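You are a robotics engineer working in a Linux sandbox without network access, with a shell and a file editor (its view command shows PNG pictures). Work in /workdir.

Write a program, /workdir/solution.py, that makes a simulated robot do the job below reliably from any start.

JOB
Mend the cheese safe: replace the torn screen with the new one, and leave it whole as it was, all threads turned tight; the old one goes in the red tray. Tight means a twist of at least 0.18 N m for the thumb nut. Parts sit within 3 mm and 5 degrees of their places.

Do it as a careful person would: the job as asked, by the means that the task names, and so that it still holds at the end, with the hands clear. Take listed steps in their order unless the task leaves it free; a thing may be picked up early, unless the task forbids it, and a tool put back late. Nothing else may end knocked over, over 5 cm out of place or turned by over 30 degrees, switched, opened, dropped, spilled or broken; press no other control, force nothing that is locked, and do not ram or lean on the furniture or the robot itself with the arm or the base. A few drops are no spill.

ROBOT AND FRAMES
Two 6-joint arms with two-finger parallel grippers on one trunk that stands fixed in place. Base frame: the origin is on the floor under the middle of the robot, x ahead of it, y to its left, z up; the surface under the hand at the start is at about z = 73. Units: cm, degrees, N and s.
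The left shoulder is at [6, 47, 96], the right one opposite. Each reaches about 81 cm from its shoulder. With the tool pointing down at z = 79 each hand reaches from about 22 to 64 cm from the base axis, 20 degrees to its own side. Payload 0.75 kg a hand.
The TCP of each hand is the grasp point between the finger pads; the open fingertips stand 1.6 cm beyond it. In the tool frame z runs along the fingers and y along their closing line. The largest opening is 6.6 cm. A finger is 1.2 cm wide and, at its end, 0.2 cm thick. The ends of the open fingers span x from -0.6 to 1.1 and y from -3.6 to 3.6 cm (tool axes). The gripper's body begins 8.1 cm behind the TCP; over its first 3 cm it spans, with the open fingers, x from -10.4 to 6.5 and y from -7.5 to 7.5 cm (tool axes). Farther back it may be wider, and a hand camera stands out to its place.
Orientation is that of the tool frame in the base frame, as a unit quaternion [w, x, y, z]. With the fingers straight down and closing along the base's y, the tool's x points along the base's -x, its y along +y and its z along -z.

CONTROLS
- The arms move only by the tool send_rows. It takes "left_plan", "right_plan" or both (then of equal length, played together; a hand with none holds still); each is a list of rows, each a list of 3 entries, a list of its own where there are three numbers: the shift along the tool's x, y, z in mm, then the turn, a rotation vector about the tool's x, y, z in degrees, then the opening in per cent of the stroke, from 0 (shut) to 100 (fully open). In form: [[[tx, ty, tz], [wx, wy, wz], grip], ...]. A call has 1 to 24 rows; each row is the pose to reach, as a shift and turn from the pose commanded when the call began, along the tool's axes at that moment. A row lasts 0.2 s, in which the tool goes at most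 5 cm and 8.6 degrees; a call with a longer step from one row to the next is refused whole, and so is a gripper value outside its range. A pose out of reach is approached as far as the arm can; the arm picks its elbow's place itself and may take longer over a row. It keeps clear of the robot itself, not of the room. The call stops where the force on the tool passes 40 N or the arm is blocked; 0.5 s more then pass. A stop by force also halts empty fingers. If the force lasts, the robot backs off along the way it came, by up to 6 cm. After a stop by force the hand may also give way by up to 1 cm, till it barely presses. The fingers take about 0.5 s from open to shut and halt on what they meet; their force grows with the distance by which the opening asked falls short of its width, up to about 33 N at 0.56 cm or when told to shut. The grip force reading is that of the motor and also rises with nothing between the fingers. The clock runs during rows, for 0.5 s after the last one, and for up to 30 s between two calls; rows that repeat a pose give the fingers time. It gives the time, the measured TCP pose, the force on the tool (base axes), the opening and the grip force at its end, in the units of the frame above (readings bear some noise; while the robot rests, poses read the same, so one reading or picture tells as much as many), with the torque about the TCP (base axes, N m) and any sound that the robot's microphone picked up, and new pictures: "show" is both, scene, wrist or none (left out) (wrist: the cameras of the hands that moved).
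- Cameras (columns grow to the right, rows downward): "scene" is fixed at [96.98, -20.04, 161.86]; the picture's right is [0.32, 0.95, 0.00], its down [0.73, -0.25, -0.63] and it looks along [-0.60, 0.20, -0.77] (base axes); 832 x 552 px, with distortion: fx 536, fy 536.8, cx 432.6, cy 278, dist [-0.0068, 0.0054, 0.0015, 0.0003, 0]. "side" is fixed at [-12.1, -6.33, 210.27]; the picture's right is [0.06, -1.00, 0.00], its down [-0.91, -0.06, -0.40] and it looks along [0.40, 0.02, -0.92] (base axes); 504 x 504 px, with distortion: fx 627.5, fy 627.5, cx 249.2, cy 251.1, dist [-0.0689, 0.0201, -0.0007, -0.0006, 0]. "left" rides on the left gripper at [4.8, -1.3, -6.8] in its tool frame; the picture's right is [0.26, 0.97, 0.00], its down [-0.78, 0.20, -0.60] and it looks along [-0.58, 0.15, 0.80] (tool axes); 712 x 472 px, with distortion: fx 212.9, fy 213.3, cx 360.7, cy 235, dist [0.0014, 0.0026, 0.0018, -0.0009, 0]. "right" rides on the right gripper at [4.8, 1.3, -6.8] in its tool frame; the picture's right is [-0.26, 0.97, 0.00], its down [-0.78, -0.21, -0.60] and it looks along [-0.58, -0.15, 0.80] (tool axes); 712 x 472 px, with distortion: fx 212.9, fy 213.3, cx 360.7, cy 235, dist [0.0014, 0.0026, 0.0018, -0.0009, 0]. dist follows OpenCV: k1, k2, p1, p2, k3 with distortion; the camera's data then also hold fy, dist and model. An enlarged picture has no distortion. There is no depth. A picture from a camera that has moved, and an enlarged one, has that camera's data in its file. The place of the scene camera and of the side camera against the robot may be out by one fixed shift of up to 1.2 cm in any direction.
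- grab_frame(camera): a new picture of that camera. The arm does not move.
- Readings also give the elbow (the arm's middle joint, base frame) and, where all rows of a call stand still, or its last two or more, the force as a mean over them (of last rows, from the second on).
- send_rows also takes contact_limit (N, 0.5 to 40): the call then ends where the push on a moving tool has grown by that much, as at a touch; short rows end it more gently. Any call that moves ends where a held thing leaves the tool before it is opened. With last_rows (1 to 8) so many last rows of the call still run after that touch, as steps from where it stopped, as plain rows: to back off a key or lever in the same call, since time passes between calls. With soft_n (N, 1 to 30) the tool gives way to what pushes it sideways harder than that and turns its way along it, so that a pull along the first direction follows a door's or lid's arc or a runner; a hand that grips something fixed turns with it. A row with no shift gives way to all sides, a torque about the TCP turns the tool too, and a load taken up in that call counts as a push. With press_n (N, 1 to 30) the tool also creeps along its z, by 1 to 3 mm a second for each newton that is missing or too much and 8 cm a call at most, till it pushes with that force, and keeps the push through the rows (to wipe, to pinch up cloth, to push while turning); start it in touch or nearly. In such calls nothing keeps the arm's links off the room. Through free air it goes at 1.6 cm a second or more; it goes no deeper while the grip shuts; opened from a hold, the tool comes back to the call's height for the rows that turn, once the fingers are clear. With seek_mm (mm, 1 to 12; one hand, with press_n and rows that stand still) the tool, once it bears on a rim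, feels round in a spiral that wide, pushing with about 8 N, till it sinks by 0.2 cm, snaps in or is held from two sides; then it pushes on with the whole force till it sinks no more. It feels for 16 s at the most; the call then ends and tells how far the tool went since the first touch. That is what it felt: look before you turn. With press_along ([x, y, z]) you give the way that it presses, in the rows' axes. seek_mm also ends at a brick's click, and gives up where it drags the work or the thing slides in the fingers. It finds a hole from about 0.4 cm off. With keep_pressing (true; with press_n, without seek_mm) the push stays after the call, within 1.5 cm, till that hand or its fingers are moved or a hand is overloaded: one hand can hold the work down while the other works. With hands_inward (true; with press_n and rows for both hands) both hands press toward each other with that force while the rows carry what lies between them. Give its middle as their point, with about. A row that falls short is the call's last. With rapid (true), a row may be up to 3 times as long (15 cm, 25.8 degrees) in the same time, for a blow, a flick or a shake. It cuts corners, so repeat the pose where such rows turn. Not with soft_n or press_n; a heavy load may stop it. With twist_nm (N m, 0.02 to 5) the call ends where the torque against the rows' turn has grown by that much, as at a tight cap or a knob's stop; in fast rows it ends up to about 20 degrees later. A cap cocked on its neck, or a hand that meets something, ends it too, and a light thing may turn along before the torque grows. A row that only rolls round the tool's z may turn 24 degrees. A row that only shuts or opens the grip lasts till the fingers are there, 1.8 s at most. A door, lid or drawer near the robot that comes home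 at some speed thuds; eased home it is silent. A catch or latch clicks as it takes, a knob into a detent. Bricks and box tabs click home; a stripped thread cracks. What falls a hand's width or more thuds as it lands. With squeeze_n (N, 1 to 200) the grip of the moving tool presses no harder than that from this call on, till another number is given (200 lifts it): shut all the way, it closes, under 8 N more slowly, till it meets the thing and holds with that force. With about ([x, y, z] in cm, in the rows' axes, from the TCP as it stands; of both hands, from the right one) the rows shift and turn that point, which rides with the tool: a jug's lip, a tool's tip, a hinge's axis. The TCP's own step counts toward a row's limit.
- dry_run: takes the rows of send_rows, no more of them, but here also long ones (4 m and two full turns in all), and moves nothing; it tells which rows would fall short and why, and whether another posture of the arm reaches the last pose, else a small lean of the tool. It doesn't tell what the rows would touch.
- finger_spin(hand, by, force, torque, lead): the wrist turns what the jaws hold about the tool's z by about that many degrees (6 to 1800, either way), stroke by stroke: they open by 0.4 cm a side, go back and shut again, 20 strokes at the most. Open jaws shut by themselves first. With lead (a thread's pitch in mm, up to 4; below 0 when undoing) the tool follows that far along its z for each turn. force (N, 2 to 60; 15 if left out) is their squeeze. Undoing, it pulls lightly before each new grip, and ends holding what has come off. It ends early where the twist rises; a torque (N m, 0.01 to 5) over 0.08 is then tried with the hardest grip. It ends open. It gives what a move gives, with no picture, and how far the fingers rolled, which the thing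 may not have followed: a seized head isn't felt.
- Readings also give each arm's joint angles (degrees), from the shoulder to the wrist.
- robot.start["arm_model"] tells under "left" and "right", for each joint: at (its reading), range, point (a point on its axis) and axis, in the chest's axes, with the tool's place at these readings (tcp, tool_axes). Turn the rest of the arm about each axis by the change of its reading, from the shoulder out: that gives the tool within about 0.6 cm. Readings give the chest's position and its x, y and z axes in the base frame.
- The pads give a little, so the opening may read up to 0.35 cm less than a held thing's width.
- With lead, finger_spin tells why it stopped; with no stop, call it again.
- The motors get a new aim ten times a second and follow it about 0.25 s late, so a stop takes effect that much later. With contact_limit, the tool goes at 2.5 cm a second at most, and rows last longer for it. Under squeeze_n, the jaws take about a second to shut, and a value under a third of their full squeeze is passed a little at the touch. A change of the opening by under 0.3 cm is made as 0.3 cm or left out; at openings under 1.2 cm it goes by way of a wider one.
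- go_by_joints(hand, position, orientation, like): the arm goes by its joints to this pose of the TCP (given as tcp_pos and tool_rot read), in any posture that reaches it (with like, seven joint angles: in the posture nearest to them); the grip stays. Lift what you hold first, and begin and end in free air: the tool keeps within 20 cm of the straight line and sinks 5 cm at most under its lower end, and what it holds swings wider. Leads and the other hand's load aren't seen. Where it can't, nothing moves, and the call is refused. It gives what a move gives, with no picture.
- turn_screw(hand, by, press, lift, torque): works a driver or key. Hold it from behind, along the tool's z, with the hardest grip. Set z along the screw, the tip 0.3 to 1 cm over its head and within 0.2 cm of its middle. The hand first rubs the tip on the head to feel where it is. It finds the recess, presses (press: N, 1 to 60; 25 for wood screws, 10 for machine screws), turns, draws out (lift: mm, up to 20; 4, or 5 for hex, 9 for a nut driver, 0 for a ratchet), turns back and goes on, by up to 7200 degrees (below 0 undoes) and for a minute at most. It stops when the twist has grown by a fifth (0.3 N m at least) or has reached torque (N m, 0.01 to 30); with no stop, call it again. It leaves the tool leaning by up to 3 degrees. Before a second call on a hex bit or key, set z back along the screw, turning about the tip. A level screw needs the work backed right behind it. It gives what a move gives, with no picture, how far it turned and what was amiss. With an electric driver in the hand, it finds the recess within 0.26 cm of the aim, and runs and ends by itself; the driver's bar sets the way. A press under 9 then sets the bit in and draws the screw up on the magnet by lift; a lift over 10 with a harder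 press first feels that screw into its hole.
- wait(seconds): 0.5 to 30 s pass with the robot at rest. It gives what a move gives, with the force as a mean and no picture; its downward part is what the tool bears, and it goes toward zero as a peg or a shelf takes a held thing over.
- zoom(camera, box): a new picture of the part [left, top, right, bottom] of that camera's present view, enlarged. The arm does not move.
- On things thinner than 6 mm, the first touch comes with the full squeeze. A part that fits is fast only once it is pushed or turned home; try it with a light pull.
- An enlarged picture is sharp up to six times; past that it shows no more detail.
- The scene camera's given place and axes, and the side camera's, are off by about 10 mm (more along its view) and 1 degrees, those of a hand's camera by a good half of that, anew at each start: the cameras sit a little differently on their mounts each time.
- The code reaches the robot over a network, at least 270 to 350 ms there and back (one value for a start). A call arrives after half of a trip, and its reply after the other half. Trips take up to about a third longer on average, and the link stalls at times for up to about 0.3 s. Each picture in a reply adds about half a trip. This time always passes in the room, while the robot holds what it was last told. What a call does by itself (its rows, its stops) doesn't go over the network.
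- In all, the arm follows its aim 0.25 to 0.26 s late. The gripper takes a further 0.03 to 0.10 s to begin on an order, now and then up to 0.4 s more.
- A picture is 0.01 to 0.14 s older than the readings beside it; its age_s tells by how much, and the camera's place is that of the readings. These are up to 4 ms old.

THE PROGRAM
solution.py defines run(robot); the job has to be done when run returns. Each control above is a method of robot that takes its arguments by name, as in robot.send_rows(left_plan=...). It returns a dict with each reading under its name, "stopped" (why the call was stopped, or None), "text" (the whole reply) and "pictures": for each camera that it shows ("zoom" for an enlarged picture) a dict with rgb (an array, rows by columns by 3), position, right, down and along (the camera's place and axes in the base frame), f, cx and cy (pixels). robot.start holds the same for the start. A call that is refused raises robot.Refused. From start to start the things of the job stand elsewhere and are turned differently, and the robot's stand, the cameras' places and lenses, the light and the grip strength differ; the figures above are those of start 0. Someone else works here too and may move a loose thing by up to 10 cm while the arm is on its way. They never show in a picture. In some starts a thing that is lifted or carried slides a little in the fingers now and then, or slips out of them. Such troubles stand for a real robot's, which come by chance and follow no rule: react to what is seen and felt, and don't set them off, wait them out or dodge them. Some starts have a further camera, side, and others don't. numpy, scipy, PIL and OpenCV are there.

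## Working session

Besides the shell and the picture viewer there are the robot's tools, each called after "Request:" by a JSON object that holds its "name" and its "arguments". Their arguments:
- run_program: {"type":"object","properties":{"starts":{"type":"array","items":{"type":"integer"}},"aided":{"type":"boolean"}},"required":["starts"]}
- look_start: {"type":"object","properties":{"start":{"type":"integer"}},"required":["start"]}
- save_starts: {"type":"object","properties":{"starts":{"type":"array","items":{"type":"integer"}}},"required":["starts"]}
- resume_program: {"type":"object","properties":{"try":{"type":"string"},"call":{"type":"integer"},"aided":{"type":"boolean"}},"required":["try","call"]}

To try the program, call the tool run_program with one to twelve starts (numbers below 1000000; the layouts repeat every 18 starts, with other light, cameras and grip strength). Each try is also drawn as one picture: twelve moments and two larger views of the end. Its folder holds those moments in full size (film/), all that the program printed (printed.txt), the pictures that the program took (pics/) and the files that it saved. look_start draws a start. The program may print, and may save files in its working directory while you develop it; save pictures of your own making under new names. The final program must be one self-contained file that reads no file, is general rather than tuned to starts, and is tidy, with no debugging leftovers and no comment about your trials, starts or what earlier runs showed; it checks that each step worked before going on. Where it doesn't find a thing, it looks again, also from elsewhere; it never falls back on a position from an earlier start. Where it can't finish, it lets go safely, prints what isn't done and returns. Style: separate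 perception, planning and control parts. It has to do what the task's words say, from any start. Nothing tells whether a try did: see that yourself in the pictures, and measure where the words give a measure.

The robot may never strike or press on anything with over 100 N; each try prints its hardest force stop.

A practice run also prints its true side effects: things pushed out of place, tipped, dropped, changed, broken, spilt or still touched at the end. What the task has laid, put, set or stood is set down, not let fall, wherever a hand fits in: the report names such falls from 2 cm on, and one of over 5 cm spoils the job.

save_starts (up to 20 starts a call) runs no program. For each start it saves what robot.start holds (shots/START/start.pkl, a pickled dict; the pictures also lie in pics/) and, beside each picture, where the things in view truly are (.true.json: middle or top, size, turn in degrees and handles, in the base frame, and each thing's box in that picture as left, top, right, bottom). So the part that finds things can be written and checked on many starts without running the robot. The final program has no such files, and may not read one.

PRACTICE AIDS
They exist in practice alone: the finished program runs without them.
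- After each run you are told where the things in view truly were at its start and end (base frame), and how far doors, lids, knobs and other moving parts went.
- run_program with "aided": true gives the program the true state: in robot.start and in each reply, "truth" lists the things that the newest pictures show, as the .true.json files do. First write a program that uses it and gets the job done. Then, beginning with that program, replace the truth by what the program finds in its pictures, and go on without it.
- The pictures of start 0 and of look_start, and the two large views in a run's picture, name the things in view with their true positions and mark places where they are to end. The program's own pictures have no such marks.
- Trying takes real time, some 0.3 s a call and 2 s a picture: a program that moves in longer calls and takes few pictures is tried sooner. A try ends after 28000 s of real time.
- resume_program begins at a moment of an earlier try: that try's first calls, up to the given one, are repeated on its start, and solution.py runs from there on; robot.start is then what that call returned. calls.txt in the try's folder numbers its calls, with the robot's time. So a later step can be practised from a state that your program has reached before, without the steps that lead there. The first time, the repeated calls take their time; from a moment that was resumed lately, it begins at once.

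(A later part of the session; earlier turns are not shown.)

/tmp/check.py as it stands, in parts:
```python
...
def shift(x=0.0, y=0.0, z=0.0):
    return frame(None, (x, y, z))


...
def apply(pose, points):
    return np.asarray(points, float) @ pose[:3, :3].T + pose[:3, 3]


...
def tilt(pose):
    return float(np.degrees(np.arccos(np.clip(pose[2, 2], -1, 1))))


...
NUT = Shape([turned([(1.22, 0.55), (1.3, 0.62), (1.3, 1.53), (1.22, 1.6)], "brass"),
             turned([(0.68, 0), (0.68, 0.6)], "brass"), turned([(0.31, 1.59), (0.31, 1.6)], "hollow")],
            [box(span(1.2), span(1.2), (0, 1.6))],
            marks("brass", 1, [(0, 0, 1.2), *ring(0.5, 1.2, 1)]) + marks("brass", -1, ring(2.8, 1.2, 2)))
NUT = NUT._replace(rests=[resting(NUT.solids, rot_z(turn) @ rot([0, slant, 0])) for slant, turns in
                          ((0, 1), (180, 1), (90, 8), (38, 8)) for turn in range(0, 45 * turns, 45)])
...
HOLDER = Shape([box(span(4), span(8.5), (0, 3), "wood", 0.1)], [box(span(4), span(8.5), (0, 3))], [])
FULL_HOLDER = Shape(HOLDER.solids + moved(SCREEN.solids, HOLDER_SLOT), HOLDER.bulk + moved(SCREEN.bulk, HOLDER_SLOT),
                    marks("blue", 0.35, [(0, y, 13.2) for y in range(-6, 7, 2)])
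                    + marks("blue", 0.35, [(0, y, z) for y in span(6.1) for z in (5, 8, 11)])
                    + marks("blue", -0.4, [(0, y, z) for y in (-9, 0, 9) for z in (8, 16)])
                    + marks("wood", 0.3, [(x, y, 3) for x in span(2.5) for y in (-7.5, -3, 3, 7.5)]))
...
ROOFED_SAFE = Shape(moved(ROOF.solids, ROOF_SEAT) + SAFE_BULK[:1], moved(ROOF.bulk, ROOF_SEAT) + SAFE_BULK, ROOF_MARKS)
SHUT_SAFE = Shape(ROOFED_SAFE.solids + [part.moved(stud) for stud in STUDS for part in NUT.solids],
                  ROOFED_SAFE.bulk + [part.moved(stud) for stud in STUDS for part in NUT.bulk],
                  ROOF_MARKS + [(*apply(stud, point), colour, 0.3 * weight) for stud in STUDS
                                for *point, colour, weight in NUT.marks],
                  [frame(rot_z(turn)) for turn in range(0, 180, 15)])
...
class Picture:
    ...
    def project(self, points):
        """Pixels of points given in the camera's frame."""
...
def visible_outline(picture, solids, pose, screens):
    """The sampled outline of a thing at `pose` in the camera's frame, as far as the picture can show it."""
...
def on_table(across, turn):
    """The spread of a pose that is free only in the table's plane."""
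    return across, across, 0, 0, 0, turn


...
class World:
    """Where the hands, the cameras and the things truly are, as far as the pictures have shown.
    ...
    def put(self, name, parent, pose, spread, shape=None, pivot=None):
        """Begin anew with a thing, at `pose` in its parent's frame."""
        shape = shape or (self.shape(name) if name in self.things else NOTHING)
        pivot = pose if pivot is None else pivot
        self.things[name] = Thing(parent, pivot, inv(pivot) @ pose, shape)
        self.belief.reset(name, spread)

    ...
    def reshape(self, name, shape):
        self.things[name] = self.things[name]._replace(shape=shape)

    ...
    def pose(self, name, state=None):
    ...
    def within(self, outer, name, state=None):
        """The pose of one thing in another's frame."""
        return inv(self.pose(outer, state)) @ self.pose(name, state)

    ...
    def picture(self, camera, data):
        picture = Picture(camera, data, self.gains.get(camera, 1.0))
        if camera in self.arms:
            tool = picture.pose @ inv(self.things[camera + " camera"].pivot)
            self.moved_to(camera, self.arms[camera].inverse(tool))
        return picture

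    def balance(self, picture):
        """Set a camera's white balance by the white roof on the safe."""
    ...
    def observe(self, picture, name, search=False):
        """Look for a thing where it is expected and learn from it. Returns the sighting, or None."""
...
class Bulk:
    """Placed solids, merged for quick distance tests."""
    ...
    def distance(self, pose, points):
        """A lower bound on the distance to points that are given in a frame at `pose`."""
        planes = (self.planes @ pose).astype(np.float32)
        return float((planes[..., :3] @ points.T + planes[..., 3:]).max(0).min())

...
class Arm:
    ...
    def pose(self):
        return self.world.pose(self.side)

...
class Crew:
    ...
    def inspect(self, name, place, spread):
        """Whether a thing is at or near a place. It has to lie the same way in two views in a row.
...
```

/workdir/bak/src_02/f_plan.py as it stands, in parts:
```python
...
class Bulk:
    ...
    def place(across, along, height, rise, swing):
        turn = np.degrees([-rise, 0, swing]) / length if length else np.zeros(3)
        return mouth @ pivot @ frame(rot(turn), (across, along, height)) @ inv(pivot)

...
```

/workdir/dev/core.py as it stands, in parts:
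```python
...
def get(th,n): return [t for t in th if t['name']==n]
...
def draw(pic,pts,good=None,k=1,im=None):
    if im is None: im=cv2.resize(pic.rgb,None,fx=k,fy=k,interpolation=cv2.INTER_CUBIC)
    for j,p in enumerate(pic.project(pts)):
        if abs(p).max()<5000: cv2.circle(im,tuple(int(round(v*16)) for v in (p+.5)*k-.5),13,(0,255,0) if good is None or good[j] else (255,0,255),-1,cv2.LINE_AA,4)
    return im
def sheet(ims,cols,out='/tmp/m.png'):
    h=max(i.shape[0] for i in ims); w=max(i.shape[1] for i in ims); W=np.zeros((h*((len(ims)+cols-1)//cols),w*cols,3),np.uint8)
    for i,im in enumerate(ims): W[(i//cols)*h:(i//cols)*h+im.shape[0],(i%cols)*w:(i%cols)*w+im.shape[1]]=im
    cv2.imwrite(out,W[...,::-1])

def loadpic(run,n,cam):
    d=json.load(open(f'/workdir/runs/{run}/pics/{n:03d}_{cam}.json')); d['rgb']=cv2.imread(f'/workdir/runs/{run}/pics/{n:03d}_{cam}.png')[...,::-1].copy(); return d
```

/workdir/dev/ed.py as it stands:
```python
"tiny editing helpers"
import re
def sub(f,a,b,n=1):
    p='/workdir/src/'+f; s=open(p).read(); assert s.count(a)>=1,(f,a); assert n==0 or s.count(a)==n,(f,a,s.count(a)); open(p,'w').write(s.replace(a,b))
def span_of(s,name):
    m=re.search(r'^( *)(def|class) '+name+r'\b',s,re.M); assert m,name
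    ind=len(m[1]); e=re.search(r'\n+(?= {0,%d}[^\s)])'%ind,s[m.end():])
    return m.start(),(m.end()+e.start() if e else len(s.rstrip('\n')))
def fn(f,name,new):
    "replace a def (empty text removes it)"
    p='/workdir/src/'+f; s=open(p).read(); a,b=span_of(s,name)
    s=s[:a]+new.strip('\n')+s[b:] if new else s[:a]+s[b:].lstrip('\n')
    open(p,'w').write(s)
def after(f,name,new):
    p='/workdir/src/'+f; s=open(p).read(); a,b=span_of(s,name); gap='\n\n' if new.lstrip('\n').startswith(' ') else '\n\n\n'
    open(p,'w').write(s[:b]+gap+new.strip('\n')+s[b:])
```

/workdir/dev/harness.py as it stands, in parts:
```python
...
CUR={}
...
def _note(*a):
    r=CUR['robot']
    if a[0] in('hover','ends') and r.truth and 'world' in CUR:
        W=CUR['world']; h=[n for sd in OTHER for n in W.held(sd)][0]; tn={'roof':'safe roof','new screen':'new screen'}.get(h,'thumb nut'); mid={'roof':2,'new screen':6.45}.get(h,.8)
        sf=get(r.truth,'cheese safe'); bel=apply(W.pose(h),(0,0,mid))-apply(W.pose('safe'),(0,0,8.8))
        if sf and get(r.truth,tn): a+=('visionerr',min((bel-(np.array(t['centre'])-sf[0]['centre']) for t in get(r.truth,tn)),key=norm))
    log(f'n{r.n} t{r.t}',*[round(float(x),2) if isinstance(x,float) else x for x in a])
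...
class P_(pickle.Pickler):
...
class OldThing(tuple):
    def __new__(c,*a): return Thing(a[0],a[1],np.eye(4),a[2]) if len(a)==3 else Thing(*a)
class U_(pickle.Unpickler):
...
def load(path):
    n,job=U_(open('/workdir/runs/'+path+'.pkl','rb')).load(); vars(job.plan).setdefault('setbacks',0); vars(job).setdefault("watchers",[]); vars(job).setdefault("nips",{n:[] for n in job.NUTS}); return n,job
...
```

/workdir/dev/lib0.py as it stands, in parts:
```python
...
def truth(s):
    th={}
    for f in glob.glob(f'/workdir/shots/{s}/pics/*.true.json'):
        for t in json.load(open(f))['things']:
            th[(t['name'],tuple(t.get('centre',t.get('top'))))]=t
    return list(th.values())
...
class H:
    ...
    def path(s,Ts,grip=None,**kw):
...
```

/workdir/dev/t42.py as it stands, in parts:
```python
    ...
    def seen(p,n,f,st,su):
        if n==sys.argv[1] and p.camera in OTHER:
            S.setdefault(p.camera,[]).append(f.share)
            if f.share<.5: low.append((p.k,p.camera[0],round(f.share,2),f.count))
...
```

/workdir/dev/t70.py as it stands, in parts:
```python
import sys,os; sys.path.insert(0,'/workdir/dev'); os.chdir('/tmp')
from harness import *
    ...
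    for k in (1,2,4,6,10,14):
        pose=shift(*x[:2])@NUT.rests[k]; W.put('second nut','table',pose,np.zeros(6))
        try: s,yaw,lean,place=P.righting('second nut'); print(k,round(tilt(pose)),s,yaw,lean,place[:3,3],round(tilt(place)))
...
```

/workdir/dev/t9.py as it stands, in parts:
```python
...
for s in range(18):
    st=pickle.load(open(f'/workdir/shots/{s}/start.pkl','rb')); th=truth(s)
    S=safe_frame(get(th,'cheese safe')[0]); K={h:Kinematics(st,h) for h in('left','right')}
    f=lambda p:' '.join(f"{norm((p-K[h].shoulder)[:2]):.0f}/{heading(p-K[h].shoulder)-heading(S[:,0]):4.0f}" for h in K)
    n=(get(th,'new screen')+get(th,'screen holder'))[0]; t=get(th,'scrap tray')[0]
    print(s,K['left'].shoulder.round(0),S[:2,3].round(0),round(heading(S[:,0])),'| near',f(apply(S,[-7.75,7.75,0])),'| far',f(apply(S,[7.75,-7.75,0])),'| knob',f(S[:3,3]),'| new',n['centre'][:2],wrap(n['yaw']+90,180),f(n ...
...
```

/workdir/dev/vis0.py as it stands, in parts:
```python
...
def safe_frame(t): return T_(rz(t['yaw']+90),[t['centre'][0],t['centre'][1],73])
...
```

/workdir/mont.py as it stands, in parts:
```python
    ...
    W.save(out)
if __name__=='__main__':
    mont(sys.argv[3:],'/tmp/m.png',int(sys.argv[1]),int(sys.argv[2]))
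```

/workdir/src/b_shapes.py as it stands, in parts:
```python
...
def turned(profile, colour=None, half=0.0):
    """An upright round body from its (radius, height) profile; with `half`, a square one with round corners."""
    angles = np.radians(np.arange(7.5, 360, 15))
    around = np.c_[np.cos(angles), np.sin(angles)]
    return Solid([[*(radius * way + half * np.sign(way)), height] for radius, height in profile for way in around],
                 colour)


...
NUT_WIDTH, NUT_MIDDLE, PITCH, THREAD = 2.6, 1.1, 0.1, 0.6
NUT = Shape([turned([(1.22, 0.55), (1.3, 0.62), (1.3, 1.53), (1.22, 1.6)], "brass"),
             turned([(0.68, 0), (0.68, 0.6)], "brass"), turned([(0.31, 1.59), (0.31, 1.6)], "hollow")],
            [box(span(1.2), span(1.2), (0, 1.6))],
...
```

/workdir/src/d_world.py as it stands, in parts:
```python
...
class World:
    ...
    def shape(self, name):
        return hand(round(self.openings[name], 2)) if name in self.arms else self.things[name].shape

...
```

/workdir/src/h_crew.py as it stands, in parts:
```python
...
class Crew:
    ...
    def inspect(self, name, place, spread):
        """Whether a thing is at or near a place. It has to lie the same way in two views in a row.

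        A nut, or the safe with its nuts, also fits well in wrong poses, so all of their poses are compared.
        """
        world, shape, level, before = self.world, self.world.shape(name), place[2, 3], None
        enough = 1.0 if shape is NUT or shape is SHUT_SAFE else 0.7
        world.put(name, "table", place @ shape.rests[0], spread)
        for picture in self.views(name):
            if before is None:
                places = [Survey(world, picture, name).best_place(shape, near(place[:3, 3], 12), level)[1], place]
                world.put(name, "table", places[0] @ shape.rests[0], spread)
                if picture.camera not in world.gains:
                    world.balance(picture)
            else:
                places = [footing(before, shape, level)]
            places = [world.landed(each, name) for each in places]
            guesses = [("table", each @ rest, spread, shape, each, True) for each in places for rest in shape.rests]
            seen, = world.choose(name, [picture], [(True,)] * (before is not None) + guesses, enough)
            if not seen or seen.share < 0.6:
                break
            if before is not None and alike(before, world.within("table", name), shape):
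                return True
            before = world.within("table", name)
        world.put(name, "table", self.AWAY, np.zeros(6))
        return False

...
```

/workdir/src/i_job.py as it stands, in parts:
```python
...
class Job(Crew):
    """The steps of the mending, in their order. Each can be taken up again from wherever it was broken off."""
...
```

View /tmp/m.png

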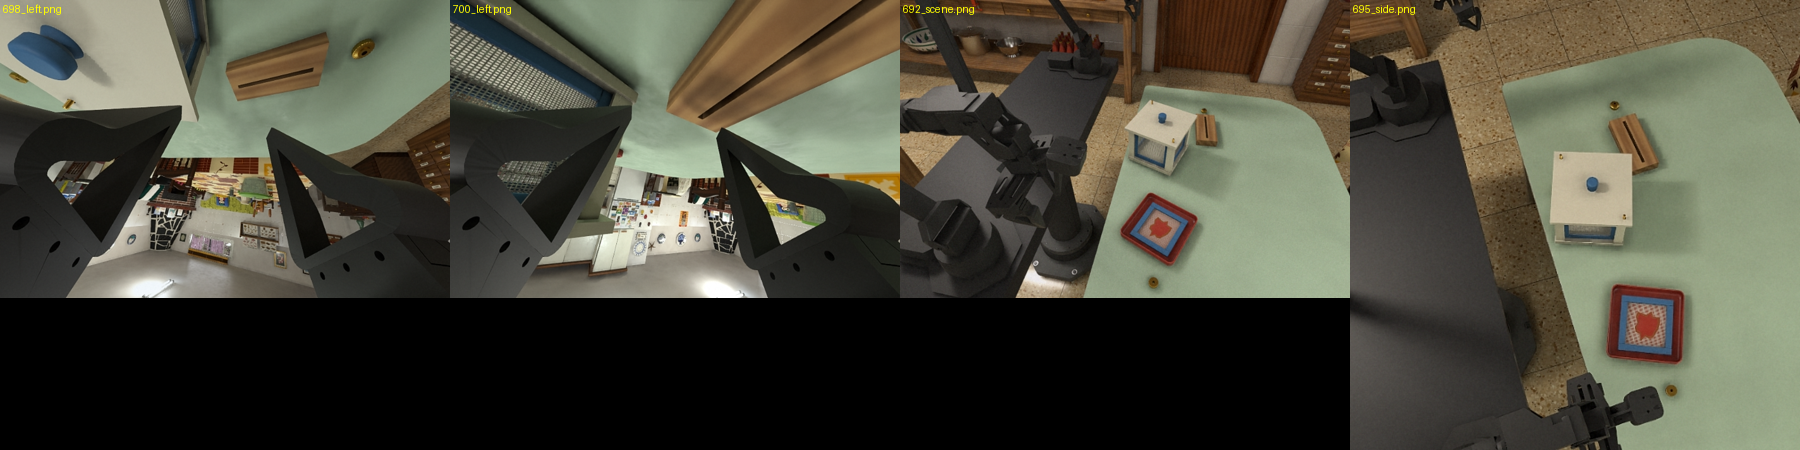

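Request:
{"name": "save_starts", "arguments": {"starts": [437,412]}}

```text
shots/437: start.pkl, pics/000_scene.true.json, pics/000_right.true.json, pics/000_left.true.json, pics/000_side.true.json
shots/412: start.pkl, pics/000_scene.true.json, pics/000_right.true.json, pics/000_left.true.json, pics/000_side.true.json
```

```bash
cd /workdir; cat src/c_picture.py; sed -n 1,75p src/b_shapes.py; ls runs/056_start437/pics | grep png | sort -n | head -36 | tr '\n' ' '; echo;  ls runs/055_start412/pics | grep png | sort -n | head -36 | tr '\n' ' '
```

```text
# ======================================================================== perception: pictures

def is_blue(rgb):
    r, g, b = np.moveaxis(rgb, -1, 0)
    return (b > 1.35 * r + 8) & (b > 1.08 * g) & (b > 40)


def is_brass(rgb):
    r, g, b = np.moveaxis(rgb, -1, 0)
    return (r > 1.2 * b + 10) & (g > 1.1 * b + 6) & (g > 0.45 * r) & (g < 1.08 * r) & (r > 25)


def is_red(rgb):
    r, g, b = np.moveaxis(rgb, -1, 0)
    return (r > 1.3 * g + 10) & (r > 1.25 * b + 10) & (g < 1.3 * b + 8) & (r > 55)


def is_wood(rgb):
    r, g, b = np.moveaxis(rgb, -1, 0)
    return (r > 1.08 * g) & (r > 1.25 * b) & (g > b) & (r > 45)


def is_white(rgb):
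    top, low = rgb.max(-1), rgb.min(-1)
    return (top > 70) & (top - low < 0.27 * top)


def is_black(rgb):
    top, low = rgb.max(-1), rgb.min(-1)
    return (top < 75) & (top - low < 0.3 * top + 6)


COLOURS = {"blue": is_blue, "brass": is_brass, "red": is_red, "wood": is_wood, "white": is_white,
           "black": is_black}


class Picture:
    """A camera's picture with its lens and the pose that the robot gives for it."""

    def __init__(self, camera, data, gain=1.0):
        self.camera = camera
        self.rgb = np.asarray(data["rgb"])
        self.set_gain(gain)
        self.size = np.array(self.rgb.shape[1::-1])
        self.focus = np.array([data["f"], data.get("fy", data["f"])], float)
        self.centre = np.array([data["cx"], data["cy"]], float)
        self.distortion = np.array(data.get("dist", np.zeros(5)), float)
        self.pose = frame(squared_up([data["right"], data["down"], data["along"]]), data["position"])

    def set_gain(self, gain):
        self.smooth = cv2.GaussianBlur(self.rgb.astype(np.float32), (0, 0), 0.7) * np.float32(gain)
        self.brightest = np.full(3, 255.0) * gain

    def project(self, points):
        """Pixels of points given in the camera's frame."""
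        depth = np.maximum(points[..., 2], 1e-3)
        x, y = points[..., 0] / depth, points[..., 1] / depth
        k1, k2, p1, p2 = self.distortion[:4]
        rr = np.minimum(x * x + y * y, 8.0)
        gain = 1 + rr * (k1 + rr * k2)
        flat = np.stack([x * gain + 2 * p1 * x * y + p2 * (rr + 2 * x * x),
                         y * gain + p1 * (rr + 2 * y * y) + 2 * p2 * x * y], -1)
        return flat * self.focus + self.centre

    def inside(self, pixels, margin=4):
        return ((pixels > margin) & (pixels < self.size - 1 - margin)).all(-1)

    def colours(self, pixels):
        grid = np.clip(pixels, -1e4, 1e4).reshape(len(pixels), -1, 2).astype(np.float32)
        found = cv2.remap(self.smooth, grid[..., 0], grid[..., 1], cv2.INTER_LINEAR,
                          borderMode=cv2.BORDER_REPLICATE)
        return found.reshape(*pixels.shape[:-1], 3)

    def burnt_out(self, pixels):
        """Where the picture is too bright to show the edge of something white."""
        return (self.colours(pixels[:, None])[:, 0] / self.brightest).min(1) > 0.94


# ======================================================================== perception: fitting outlines

Outline = namedtuple("Outline", "points along inward length colour")
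Fit = namedtuple("Fit", "pose information share count")
EDGE_BLUR = {"red": 0.1, "wood": 0.1, "brass": 0.035}  # for things with rounded or knurled edges


def hidden(solids, eye, points):
    """Which of the points are behind one of the solids."""
    behind = np.zeros(len(points), bool)
    for solid in solids:
        behind |= solid.hides(eye, points)
    return behind


def visible_outline(picture, solids, pose, screens):
    """The sampled outline of a thing at `pose` in the camera's frame, as far as the picture can show it."""
    eye = inv(pose)[:3, 3]
    pieces = [solid.outline(eye, np.clip(4 * norm(solid.middle - eye) / picture.focus[0], 0.12, 0.5))
              for solid in solids if solid.colour]
    line = Outline(*(np.concatenate(column) for column in zip(*pieces)))
    points = apply(pose, line.points)
    keep = (points[:, 2] > 2) & picture.inside(picture.project(points)) & ~hidden(solids, eye, line.points)
    for other_pose, other_solids in screens:
        back = inv(other_pose)
        keep[keep] = ~hidden(other_solids, back[:3, 3], apply(back, points[keep]))
    return Outline(*(column[keep] for column in line))


def outward_normals(picture, pose, line):
    pixels = picture.project(apply(pose, line.points))
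    along = picture.project(apply(pose, line.points + 0.01 * line.along)) - pixels
    normals = np.c_[along[:, 1], -along[:, 0]] / np.maximum(norm(along, axis=1), 1e-9)[:, None]
    inward = picture.project(apply(pose, line.points + 0.01 * line.inward)) - pixels
    return pixels, normals * np.where((inward * normals).sum(1) > 0, -1, 1)[:, None]


def paleness(rgb):
    return (rgb.min(-1) + 10) / (rgb.max(-1) + 10)


def ends_patch(picture, inner, outer, colours):
    """Whether a patch of the colour can end between each pair of inner and outer samples. Brass may glare."""
    good = np.zeros(inner.shape[:-1], bool)
    for name in np.unique(colours):
        rows = colours == name
        within, without = inner[rows], outer[rows]
        if name == "hollow":
            good[rows] = within.sum(-1) < 0.85 * without.sum(-1)
            continue
        good[rows] = COLOURS[name](within)
        if name != "white":
            good[rows] &= ~COLOURS[name](without) | (paleness(without) > paleness(within) + 0.15)
        if name == "brass":
            within, without = ((rgb / picture.brightest)[..., :2].min(-1) for rgb in (within, without))
            good[rows] |= (within > 0.94) & (without < 0.85)
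    return good


def find_edges(picture, pixels, normals, reach, colours):
    """Along each outward normal, the offsets of the strongest edges that end a patch of the colour."""
    steps = np.arange(-np.ceil(reach.max()) - 3, np.ceil(reach.max()) + 3.5)
    lines = pixels[:, None] + steps[None, :, None] * normals[:, None]
    across = np.c_[-normals[:, 1], normals[:, 0]][:, None]
    profile = sum(picture.colours(lines + k * across) for k in (-1.2, 0, 1.2)) / 3
    slope = norm(profile[:, 2:] - profile[:, :-2], axis=2) / 2
    before, middle, after = slope[:, 1:-3], slope[:, 2:-2], slope[:, 3:-1]
    good = (middle >= before) & (middle > after) & (middle > 2.0) & (abs(steps[3:-3]) <= reach[:, None])
    good &= ends_patch(picture, profile[:, 1:-5], profile[:, 6:], colours)
    bend = np.minimum(before - 2 * middle + after, -1e-6)
    offsets = steps[3:-3] + np.clip(0.5 * (before - after) / bend, -0.5, 0.5)
    strength = np.where(good, middle, 0)
    best = np.argsort(-strength, 1)[:, :3]
    strength = np.take_along_axis(strength, best, 1)
    return np.where(strength > 0.3 * strength[:, :1], np.take_along_axis(offsets, best, 1), 1e3)


def fit_outline(picture, solids, expected, doubt, screens=(), first=None):
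    """Refine a thing's pose in the camera's frame by its outline.

    `doubt` is the covariance of `expected`; `screens` lists (pose, solids) of what may hide the thing;
    `first` is a better guess to begin from.
    """
    pose, prior, fit = expected if first is None else first, inv(doubt + 1e-8 * np.eye(6)), None
    for widest in (25, 10, 4, 3) if first is None else (8, 5, 3):
        line = visible_outline(picture, solids, pose, screens)
        if len(line.points) >= 8:
            pixels = picture.project(apply(pose, line.points))
            clear = ~is_black(picture.colours(pixels[:, None])[:, 0]) | np.isin(line.colour, ("black", "hollow"))
            line = Outline(*(column[clear] for column in line))
        if len(line.points) < 8:
            return None
        pixels, normals = outward_normals(picture, pose, line)

        def drift(trial):
            return ((picture.project(apply(trial, line.points)) - pixels) * normals).sum(1)

        slopes = np.stack([drift(pose @ nudge(step)) / 0.01 for step in 0.01 * np.eye(6)], 1)
        blur = np.array([EDGE_BLUR.get(colour, 0.02) for colour in line.colour])
        noise = np.hypot(0.3, blur * picture.focus[0] / apply(pose, line.points)[:, 2])
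        spread = np.sqrt(np.einsum("ij,jk,ik->i", slopes, doubt, slopes))
        reach = np.minimum(2.5 * spread + 3 * noise + 1.5, widest * np.clip(noise / 0.6, 1, 2))
        edges = find_edges(picture, pixels, normals, reach, line.colour)
        for scale in (0.7, 0.5, 0.35, 0.25, 0.18, 0.18):
            misses = edges - drift(pose)[:, None]
            miss = misses[np.arange(len(misses)), abs(misses).argmin(1)]
            width = np.maximum(scale * reach, 2 * noise)
            weight = line.length / 2.0 / noise ** 2 / (1 + (miss / width) ** 2) ** 2
            information = slopes.T @ (slopes * weight[:, None])
            pull = slopes.T @ (weight * miss) - prior @ step_of(inv(expected) @ pose)
            pose = pose @ nudge(np.linalg.solve(information + prior, pull))
        close = abs(miss) < 2.5 * noise
        excused = ~close & (line.colour == "white") & picture.burnt_out(pixels + 2 * normals)
        fit = Fit(pose, information, close.sum() / (len(close) - 0.75 * excused.sum()), int(close.sum()))
        TRACE(picture, pose, line, close)
    return fit


def rough_poses(picture, solids, expected, doubt, screens=(), count=5):
    """The likeliest few poses of a thing whose place is too uncertain for following its edges."""
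    random = np.random.default_rng(0)
    values, vectors = np.linalg.eigh(doubt + 1e-8 * np.eye(6))
    root = vectors * np.sqrt(values)
    line = visible_outline(picture, solids, expected, screens)
    if len(line.points) < 8:
        return []
    share = np.zeros(len(line.points))
    for name in np.unique(line.colour):
        share[line.colour == name] = 1 / np.sqrt((line.colour == name).sum())
    chosen = random.choice(len(share), min(90, len(share)), replace=False, p=share / share.sum())
    line = Outline(*(column[chosen] for column in line))
    normals = outward_normals(picture, expected, line)[1][:, None]

    def scores(draws, gap):
        steps = draws @ root.T
        turns = Rotation.from_rotvec(np.radians(steps[:, 3:])).as_matrix()
        points = np.einsum("nij,pj->pni", turns, line.points) + steps[:, :3]
        pixels = picture.project(apply(expected, points))
        inner, outer = picture.colours(pixels - gap * normals), picture.colours(pixels + gap * normals)
        tint = norm(inner / (inner.sum(-1, keepdims=True) + 30) - outer / (outer.sum(-1, keepdims=True) + 30),
                    axis=-1)
        good = ends_patch(picture, inner, outer, line.colour) & picture.inside(pixels) & ~is_black(outer)
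        return (good * np.minimum(tint / 0.03, 1)).mean(0) - 0.004 * (draws ** 2).sum(1)

    draws = 1.3 * random.standard_normal((5000, 6))
    for gap, scatter in ((5, 0.35), (4, 0.2), (3, 0.1)):
        best = draws[np.argsort(-scores(draws, gap))[:40]]
        draws = np.vstack([best, np.repeat(best, 30, 0) + scatter * random.standard_normal((1200, 6))])
    found = []
    for draw in draws[np.argsort(-scores(draws, 2))[:300]]:
        if len(found) < count and all(norm(draw - other) > 1.0 for other in found):
            found.append(draw)
    return [expected @ nudge(root @ draw) for draw in found]


# ======================================================================== shapes

class Solid:
    """A convex body. One without a colour is never looked for: it only hides what is behind it."""

    def __init__(self, corners, colour=None):
        self.corners, self.colour = np.array(corners, float), colour
        self.middle = self.corners.mean(0)
        hull = ConvexHull(self.corners)
        self.planes = np.unique(hull.equations.round(6), axis=0)
        pairs = [(i, j) for i, around in enumerate(hull.neighbors) for j in around
                 if j > i and norm(hull.equations[i] - hull.equations[j]) > 1e-5]
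        self.ends = np.array([self.corners[np.intersect1d(hull.simplices[i], hull.simplices[j])]
                              for i, j in pairs])
        self.sides = hull.equations[np.array(pairs)]
        self.wire = np.vstack([np.linspace(a, b, min(int(norm(b - a) / 1.2) + 2, 16)) for a, b in self.ends])

    def moved(self, pose):
        return Solid(apply(pose, self.corners), self.colour)

    def outline(self, eye, spacing):
        """Points along the silhouette as seen from `eye`: the columns of an Outline."""
        facing = self.sides @ np.r_[eye, 1] > 0
        rim = facing[:, 0] != facing[:, 1]
        starts, spans = self.ends[rim, 0], self.ends[rim, 1] - self.ends[rim, 0]
        lengths = norm(spans, axis=1)
        counts = np.round(lengths / spacing + 0.2).astype(int)
        which = np.repeat(np.arange(len(counts)), counts)
        shares = (np.arange(len(which)) - (np.cumsum(counts) - counts)[which] + 0.5) / counts[which]
        return (starts[which] + spans[which] * shares[:, None], (spans / lengths[:, None])[which],
                -self.sides[rim, :, :3].sum(1)[which], lengths[which] / counts[which],
                np.full(len(which), self.colour))

    def hides(self, eye, points):
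        height = self.planes @ np.r_[eye, 1] + 0.02
        rate = (points - eye) @ self.planes[:, :3].T
        crossing = -height / np.where(abs(rate) < 1e-9, 1e-9, rate)
        enter = np.where(rate < 0, crossing, -np.inf).max(1)
        leave = np.where(rate >= 0, crossing, np.inf).min(1)
        return (enter < leave) & (enter < 1) & (leave > 0)


def box(x, y, z, colour=None, bevel=0.0):
    """A box between the given bounds, with its edges cut back by `bevel`."""
    corners = np.array([[a, b, c] for a in x for b in y for c in z], float)
    if bevel:
        inward = bevel * np.sign(corners.mean(0) - corners)
        corners = np.vstack([corners + inward * (1 - axis) for axis in np.eye(3)])
    return Solid(corners, colour)


def turned(profile, colour=None, half=0.0):
    """An upright round body from its (radius, height) profile; with `half`, a square one with round corners."""
    angles = np.radians(np.arange(7.5, 360, 15))
    around = np.c_[np.cos(angles), np.sin(angles)]
    return Solid([[*(radius * way + half * np.sign(way)), height] for radius, height in profile for way in around],
                 colour)


def moved(solids, pose):
    return [solid.moved(pose) for solid in solids]


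def span(half):
    return -half, half


def marks(colour, weight, points):
    """Places where a thing shows a colour or, with a negative weight, does not."""
    return [(*point, colour, weight / len(points)) for point in points]


def ring(half, height, count=4):
    return [apply(frame(rot_z(turn)), (half, along, height)) for turn in (0, 90, 180, 270)
            for along in np.linspace(-half, half, count, endpoint=False)]
000_left.png 000_right.png 000_scene.png 000_side.png 004_scene.png 005_right.png 006_left.png 007_side.png 010_left.png 013_left.png 016_left.png 018_left.png 021_left.png 024_left.png 027_left.png 029_left.png 032_left.png 036_right.png 038_right.png 041_right.png 044_right.png 047_right.png 049_right.png 052_right.png 054_side.png 055_scene.png 056_scene.png 057_right.png 058_left.png 059_side.png 061_left.png 064_left.png 066_scene.png 067_right.png 068_left.png 069_side.png 
000_left.png 000_right.png 000_scene.png 000_side.png 004_scene.png 005_right.png 006_left.png 007_side.png 010_left.png 013_left.png 016_left.png 018_left.png 021_left.png 024_left.png 027_left.png 029_left.png 032_left.png 036_right.png 038_right.png 041_right.png 044_right.png 047_right.png 049_right.png 052_right.png 054_scene.png 055_side.png 056_scene.png 057_right.png 058_left.png 059_side.png 061_left.png 064_left.png 066_scene.png 067_right.png 068_left.png 069_side.png 
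```

```bash
cd /workdir; cat > dev/t71.py <<'E'
import sys,os; sys.path.insert(0,'/workdir/dev'); os.makedirs('/tmp/w',exist_ok=True); os.chdir('/tmp/w')
from harness import *
SAVE[0]=False
class R: n=0; t=0; truth=None
CUR['robot']=R
def calibrated(run,s):
    f=f'/tmp/w/{s}.pkl'
    if os.path.exists(f): return U_(open(f,'rb')).load()
    W=World(pickle.load(open(f'/workdir/shots/{s}/start.pkl','rb'))); th=truth(s)
    W.put('safe','table',shift(z=-73)@safe_frame(get(th,'cheese safe')[0]),on_table(2,5),SHUT_SAFE)
    for i,n in enumerate((10,13,16,18,21,24,27,29,32)):
        p=W.picture('left',loadpic(run,n,'left'))
        if i in(0,2): W.balance(p)
        if i in(2,5): W.observe(p,'left')
        print(W.observe(p,'safe',search=i<5))
    W.reshape('safe',ROOFED_SAFE)
    W.put('holder','table',shift(z=-73)@safe_frame(get(th,'screen holder')[0]),on_table(2,5),FULL_HOLDER)
    for n in (61,64): print(W.observe(W.picture('left',loadpic(run,n,'left')),'holder',True))
    W.reshape('holder',HOLDER); P_(open(f,'wb')).dump(W); return W
if __name__=='__main__':
    run='056_start437'; W=calibrated(run,437); name='second nut'; ims=[]
    for n,o in ((659,0),(661,0),(664,0),(668,0),(676,6.6),(678,6.6),(681,6.6),(684,6.6)):
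        W.openings['left']=o; p=W.picture('left',loadpic(run,n,'left')); place=shift(62.5,37.3); B=W.belief; out=[]
        for k,rest in enumerate(NUT.rests):
            W.belief=deepcopy(B); W.put(name,'table',place@rest,Job.FALLEN,NUT,place); s=W.observe(p,name,True)
            if s: out.append((round(s.share**2*s.count*np.exp(-s.surprise/80),1),k,round(tilt(W.pose(name))),round(s.share,2),s.count,round(s.surprise,1),W.within('left camera',name)))
        W.belief=B; out.sort(key=lambda o:-o[0]); print(n,[tuple(map(float,o[:-1])) for o in out[:3]],'|',[tuple(map(float,o[:-1])) for o in out if o[1]==1],flush=True)
        for o in [None,out[0]]+[o for o in out if o[1]==1]:
            c=(p.project(out[0][-1][:3,3])*5).astype(int)
            im=draw(p,apply(o[-1],visible_outline(p,NUT.solids,o[-1],[]).points) if o else np.zeros((0,3)),k=5); ims.append(im[c[1]-150:c[1]+120,c[0]-135:c[0]+135])
    sheet(ims,6)
E
time python dev/t71.py
```

```text
Sighting(share=np.float64(0.964516129032258), count=299, surprise=np.float64(1.2623406779427853))
Sighting(share=np.float64(0.9382716049382716), count=304, surprise=np.float64(3.1916124196895774))
Sighting(share=np.float64(0.8901408450704226), count=316, surprise=np.float64(0.3540944279370581))
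Sighting(share=np.float64(0.9154078549848943), count=303, surprise=np.float64(2.2661835393108962))
Sighting(share=np.float64(0.9497041420118343), count=321, surprise=np.float64(3.087641021591742))
Sighting(share=np.float64(0.8225352112676056), count=292, surprise=np.float64(0.5398909664146856))
Sighting(share=np.float64(0.9578651685393258), count=341, surprise=np.float64(1.4859785993704764))
Sighting(share=np.float64(0.9506172839506173), count=308, surprise=np.float64(2.1857396719454223))
Sighting(share=np.float64(0.9503916449086162), count=364, surprise=np.float64(0.2859038654837204))
Sighting(share=np.float64(0.9470899470899471), count=179, surprise=np.float64(0.21789577606900573))
Sighting(share=np.float64(0.9341317365269461), count=156, surprise=np.float64(0.25992128589118013))
659 [(23.9, 1.0, 178.0, 0.86, 32.0, 0.2), (23.0, 2.0, 91.0, 0.81, 35.0, 0.5), (22.3, 3.0, 97.0, 0.79, 37.0, 2.3)] | [(23.9, 1.0, 178.0, 0.86, 32.0, 0.2)]
661 [(23.6, 16.0, 40.0, 0.96, 26.0, 1.7), (22.8, 7.0, 91.0, 0.96, 25.0, 1.1), (22.0, 1.0, 179.0, 0.86, 30.0, 0.2)] | [(22.0, 1.0, 179.0, 0.86, 30.0, 0.2)]
664 [(26.9, 4.0, 91.0, 0.86, 37.0, 1.4), (26.4, 13.0, 44.0, 1.0, 27.0, 1.7), (25.3, 12.0, 41.0, 1.0, 26.0, 2.1)] | [(24.8, 1.0, 179.0, 0.87, 33.0, 0.2)]
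668 [(31.8, 0.0, 0.0, 1.0, 32.0, 0.4), (30.6, 1.0, 179.0, 0.89, 39.0, 0.2), (29.9, 7.0, 91.0, 1.0, 31.0, 3.0)] | [(30.6, 1.0, 179.0, 0.89, 39.0, 0.2)]
676 [(30.2, 1.0, 179.0, 0.87, 40.0, 0.2), (29.0, 13.0, 41.0, 1.0, 30.0, 2.7), (28.7, 6.0, 88.0, 0.97, 31.0, 1.2)] | [(30.2, 1.0, 179.0, 0.87, 40.0, 0.2)]
678 [(22.9, 1.0, 179.0, 0.86, 31.0, 0.2), (22.5, 16.0, 40.0, 0.96, 25.0, 2.0), (21.8, 7.0, 90.0, 0.96, 24.0, 1.1)] | [(22.9, 1.0, 179.0, 0.86, 31.0, 0.2)]
681 [(50.0, 1.0, 180.0, 0.88, 65.0, 0.2), (38.0, 2.0, 96.0, 0.88, 50.0, 0.9), (35.8, 12.0, 38.0, 0.77, 61.0, 1.3)] | [(50.0, 1.0, 180.0, 0.88, 65.0, 0.2)]
684 [(23.6, 7.0, 92.0, 0.96, 26.0, 1.6), (19.5, 9.0, 88.0, 0.85, 28.0, 2.7), (18.9, 0.0, 2.0, 1.0, 19.0, 0.3)] | [(17.1, 1.0, 180.0, 0.81, 26.0, 0.2)]
real	1m0.017s
user	0m58.831s
sys	0m2.453s
```

View /tmp/m.png

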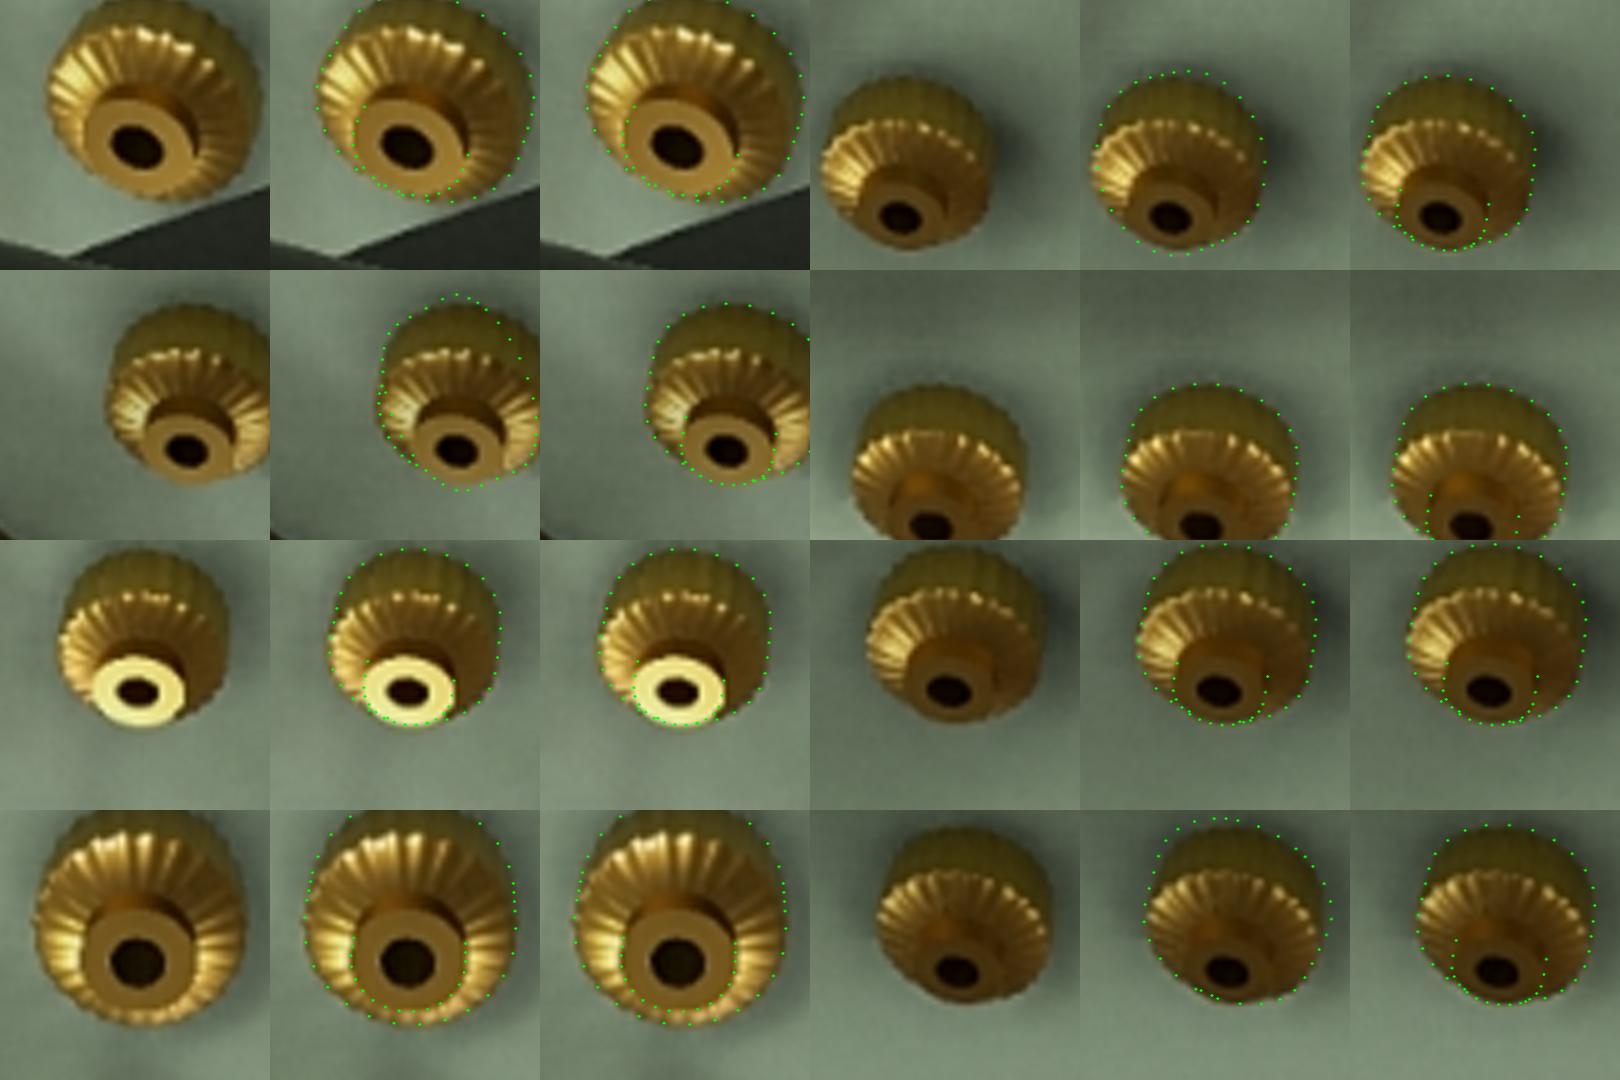

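```bash
cd /workdir; cp -r src bak/src_19; python - <<'E'
import sys; sys.path.insert(0,'dev')
from ed import *
sub('b_shapes.py','def turned(profile, colour=None, half=0.0):','def turned(profile, colour=None, half=0.0, facet=15):')
sub('b_shapes.py','np.arange(7.5, 360, 15)','np.arange(facet / 2, 360, facet)')
sub('b_shapes.py','''turned([(0.31, 1.59), (0.31, 1.6)], "hollow")],''','''turned([(0.31, 1.59), (0.31, 1.6)], "hollow"),
             turned([(0.31, 0), (0.31, 0.01)], "hollow", facet=30)],''')
E
cat > dev/t72.py <<'E'
import sys; sys.path.insert(0,'/workdir/dev')
from t71 import *
from multiprocessing import Pool
name='second nut'
CASES=[('056_start437',437,(659,661,664,668),0,(62,40)),('056_start437',437,(676,678,681,684),6.6,(62,37)),('056_start437',437,(698,700),6.6,None),
       ('055_start412',412,(638,640),6.6,None),('056_start437',437,(664,668),0,(62,40)),('056_start437',437,(684,678),6.6,(62,37)),('055_start412',412,(622,624,626,628),6.6,None),('055_start412',412,(761,763),6.6,None)]
def one(case):
    run,s,ns,o,at=case
    W=calibrated(run,s); W.openings['left']=o; J=Job.__new__(Job); J.world=W; out=[]
    if at is None:
        W.picture('left',loadpic(run,ns[0],'left')); T=W.pose('left'); at=(T[:3,3]+T[:3,2]*(74.3-T[2,3])/T[2,2])[:2]
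    J.views=lambda n:(W.picture('left',loadpic(run,k,'left')) for k in ns)
    ch=W.choose
    def choose(*a,**k):
        r=ch(*a,**k); mid=apply(W.pose(name),(0,0,NUT_MIDDLE))
        out.append(f"[{r[0] and (round(float(r[0].share),2),r[0].count)} tilt {tilt(W.pose(name)):.0f} at {mid} gap {Bulk([(W.pose('holder'),HOLDER.bulk)]).distance(np.eye(4),mid[None]):.2f}]"); return r
    W.choose=choose; W.put(name,'table',J.AWAY,np.zeros(6),NUT)
    return case,J.inspect(name,shift(*at),J.FALLEN),out
calibrated('055_start412',412)
with Pool(2) as p:
    for r in p.imap(one,CASES): print(*r,flush=True)
E
time python dev/t72.py 2>&1 | grep -v Sighting
```

```text
('056_start437', 437, (659, 661, 664, 668), 0, (62, 40)) True ['[(0.84, 41) tilt 180 at [63.22 37.63 73.73] gap 5.86]', '[(0.88, 43) tilt 180 at [63.25 37.59 73.71] gap 5.81]']
('056_start437', 437, (676, 678, 681, 684), 6.6, (62, 37)) True ['[(0.91, 52) tilt 178 at [63.21 37.36 73.65] gap 5.81]', '[(0.91, 41) tilt 179 at [63.23 37.36 73.66] gap 5.80]']
('056_start437', 437, (698, 700), 6.6, None) True ['[(0.9, 19) tilt 40 at [61.08 15.26 74.28] gap -0.70]', '[(0.75, 6) tilt 40 at [61.3  15.22 73.98] gap -0.77]']
('055_start412', 412, (638, 640), 6.6, None) False ['[(1.0, 12) tilt 39 at [54.07 30.64 74.3 ] gap -0.89]', '[None tilt 39 at [54.07 30.64 74.3 ] gap -0.89]']
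('056_start437', 437, (664, 668), 0, (62, 40)) True ['[(0.9, 44) tilt 179 at [63.21 37.59 73.67] gap 5.84]', '[(0.91, 51) tilt 179 at [63.24 37.57 73.67] gap 5.80]']
('056_start437', 437, (684, 678), 6.6, (62, 37)) True ['[(0.84, 37) tilt 180 at [63.16 37.28 73.77] gap 5.67]', '[(0.87, 39) tilt 180 at [63.19 37.35 73.72] gap 5.74]']
('055_start412', 412, (622, 624, 626, 628), 6.6, None) False ['[None tilt 0 at [  0.   -85.    74.16] gap 96.83]']
('055_start412', 412, (761, 763), 6.6, None) False ['[(1.0, 12) tilt 39 at [54.24 30.84 74.27] gap -0.86]', '[None tilt 39 at [54.24 30.84 74.27] gap -0.86]']
real	1m8.636s
user	1m55.131s
sys	0m2.921s
```

```bash
cd /workdir; python - <<'E'
import sys; sys.path.insert(0,'dev')
from ed import *
after('d_world.py','landed','''
    def buried(self, nut):
        """Whether a nut seems to lie inside another thing, so that it is only a part of that which looks like one."""
        return any((solid.planes @ self.within(name, nut) @ (0, 0, NUT_MIDDLE, 1)).max() < -0.3
                   for name, thing in self.things.items() if name != nut and thing.shape.solids
                   for solid in thing.shape.bulk)
''')
sub('h_crew.py','            if not seen or seen.share < 0.6:\n','            if not seen or seen.share < 0.6 or (shape is NUT and world.buried(name)):\n')
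E
sed -i 's/p.imap(one,CASES)/p.imap(one,[CASES[0],CASES[2]])/' dev/t72.py; python dev/t72.py 2>&1 | grep -v Sighting
grep -H -E "found (first|second) nut" runs/0{4,5}*/log.txt | cut -c1-170
python - <<'E'
for s in range(428,440):
    calls=[l.split() for l in open(f'/workdir/runs/056_start{s}/calls.txt')]
    for i,c in enumerate(calls):
        if c[-1]=='wait' and calls[i-1][-1]!='wait': print(s,c[0],' '.join(f"{calls[j][-1][0]}{float(calls[j][1])-float(calls[j-1][1]):.0f}" for j in range(i-16,i+12)))
E
```

```text
('056_start437', 437, (659, 661, 664, 668), 0, (62, 40)) True ['[(0.84, 41) tilt 180 at [63.22 37.63 73.73] gap 5.86]', '[(0.88, 43) tilt 180 at [63.25 37.59 73.71] gap 5.81]']
('056_start437', 437, (698, 700), 6.6, None) False ['[(0.9, 19) tilt 40 at [61.08 15.26 74.28] gap -0.70]']
runs/041_start235/log.txt:n182 t427.7 found first nut safe [55.85 -0.55 89.78 -0.04  0.02  2.61] 0.04
runs/042_start230/log.txt:n491 t1164.8 found second nut table [50.46  3.16 73.4  -0.17 37.33 -1.42] 37.33
runs/043_start225/log.txt:n435 t920.0 found second nut table [ 33.11  29.06  72.98   0.     0.   -88.65] 0.0
runs/044_start245/log.txt:n420 t914.4 found second nut table [ 49.79  14.41  74.58 -72.03 164.43   0.82] 179.29
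runs/044_start245/log.txt:n452 t1003.9 found second nut table [ 32.29  24.24  74.1   65.39  69.02 -69.25] 87.5
runs/044_start245/log.txt:n476 t1068.0 found second nut table [51.98 49.15 73.35 -2.91 37.19  2.05] 37.3
runs/044_start245/log.txt:n520 t1216.4 found second nut table [38.19 30.86 72.77  0.    0.    0.51] 0.0
runs/045_start242/log.txt:n450 t948.4 found second nut table [ 46.4   13.08  73.2    0.     0.   -88.52] 0.0
runs/045_start242/log.txt:n491 t1063.8 found second nut table [ 34.18  34.86  73.07   0.     0.   -87.79] 0.0
runs/045_start242/log.txt:n502 t1095.6 found second nut table [ 28.97  35.7   72.87  -0.    -0.   -91.32] 0.0
runs/046_start216/log.txt:n512 t1104.3 found second nut table [ 43.2   28.88  73.24   0.     0.   177.19] 0.0
runs/047_start245/log.txt:n430 t966.1 found second nut table [ 45.59  13.79  73.7  -65.63  65.73  71.9 ] 85.05
runs/047_start245/log.txt:n462 t1094.3 found second nut table [  46.14   15.6    74.63 -103.06   25.58  119.93] 81.54
runs/047_start245/log.txt:n479 t1160.4 found second nut table [  45.63   14.94   72.88   -0.     -0.   -179.56] 0.0
runs/047_start245/log.txt:n503 t1239.5 found second nut table [49.66 49.01 73.38  0.52 37.64 -2.29] 37.64
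runs/047_start245/log.txt:n526 t1312.7 found second nut table [ 38.05  29.02  72.89  -0.    -0.   -90.63] 0.0
runs/048_start246/log.txt:n439 t929.7 found second nut table [ 29.95  10.96  89.24   0.     0.   -89.81] 0.0
runs/048_start246/log.txt:n462 t990.7 found second nut table [ 49.91  36.95  73.11  -0.    -0.   -90.61] 0.0
runs/049_start251/log.txt:n582 t1574.5 found second nut table [ 55.17  13.12  73.02 -16.64  34.47  45.28] 37.24
runs/050_start240/log.txt:n481 t1076.0 found second nut table [ 38.39  18.34  72.87   0.     0.   -88.76] 0.0
runs/050_start240/log.txt:n508 t1150.9 found second nut table [ 50.    48.98  72.77  -0.    -0.   -91.64] 0.0
runs/052_start338/log.txt:n142 t371.4 found first nut safe [51.67 10.27 89.92  0.09  0.16 52.91] 0.18
runs/054_start305/log.txt:n169 t491.5 found first nut table [  48.65   -4.15   90.6  -118.42   13.57  119.52] 89.3
runs/054_start305/log.txt:n199 t576.2 found first nut table [ 62.01  27.44  73.2    0.     0.   -87.21] 0.0
runs/054_start331/log.txt:n278 t736.7 found second nut table [  49.57   23.92   75.34 -128.59 -124.62   -2.47] 178.17
430 590 g0 s6 g0 g0 s6 g0 g1 s6 g0 g0 s6 g0 g0 s6 g0 g1 w2 s2 g0 s5 s6 s1 g0 s2 g0 s2 s2 s2
433 573 g1 s6 g0 g0 s6 g0 g0 s6 g0 g1 s6 g0 g0 s6 g0 g0 w2 s2 g0 s6 s6 s1 g0 s2 g0 s2 s1 s3
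434 531 g0 s7 g0 g0 s6 g0 g0 s6 g0 g0 s6 g0 g0 s6 g0 g0 w4 s2 g0 s6 s1 s6 g0 s2 g0 s2 s1 s2
435 219 s2 s3 g0 s4 s2 s1 s4 g0 s2 g0 s2 g0 s1 s2 g0 s3 w1 s2 g0 s4 g0 s2 s2 g0 s2 g0 s2 g0
435 536 s2 g0 s4 s2 s1 s5 g0 s2 g0 s2 g0 s2 g0 s3 g0 s2 w1 s2 g0 s20 g0 s11 s2 g0 s12 s5 g0 s2
435 583 g0 s21 g0 s9 s5 g0 s2 g0 s2 g0 s1 s1 s1 s2 g0 s3 w1 s1 s6 s2 g0 s19 g0 s9 s5 g0 s2 g0
437 527 g0 s6 g0 g0 s6 g0 g0 s9 g0 g0 s6 g0 g0 s6 g0 g0 w2 s5 g0 s5 s4 g0 s2 g0 s2 s2 s2 g0
437 606 s2 s2 g0 s6 s5 g0 s2 g0 s2 g0 s2 g0 s3 s1 g0 s2 w1 s2 g0 s16 g0 s11 s2 g0 s11 s3 g0 s10
437 648 g0 s11 g0 s18 g0 s17 s2 g0 g1 g0 g1 s3 s4 g0 s11 g0 w7 w2 w2 w2 s5 s1 s4 g0 s2 g0 s2 g0
439 465 g0 g1 s2 s2 g0 s6 s5 g0 s2 g0 s2 g0 s1 s2 g0 s3 w1 s2 g0 s19 g0 s9 s2 g0 s2 g0 s2 g0
```

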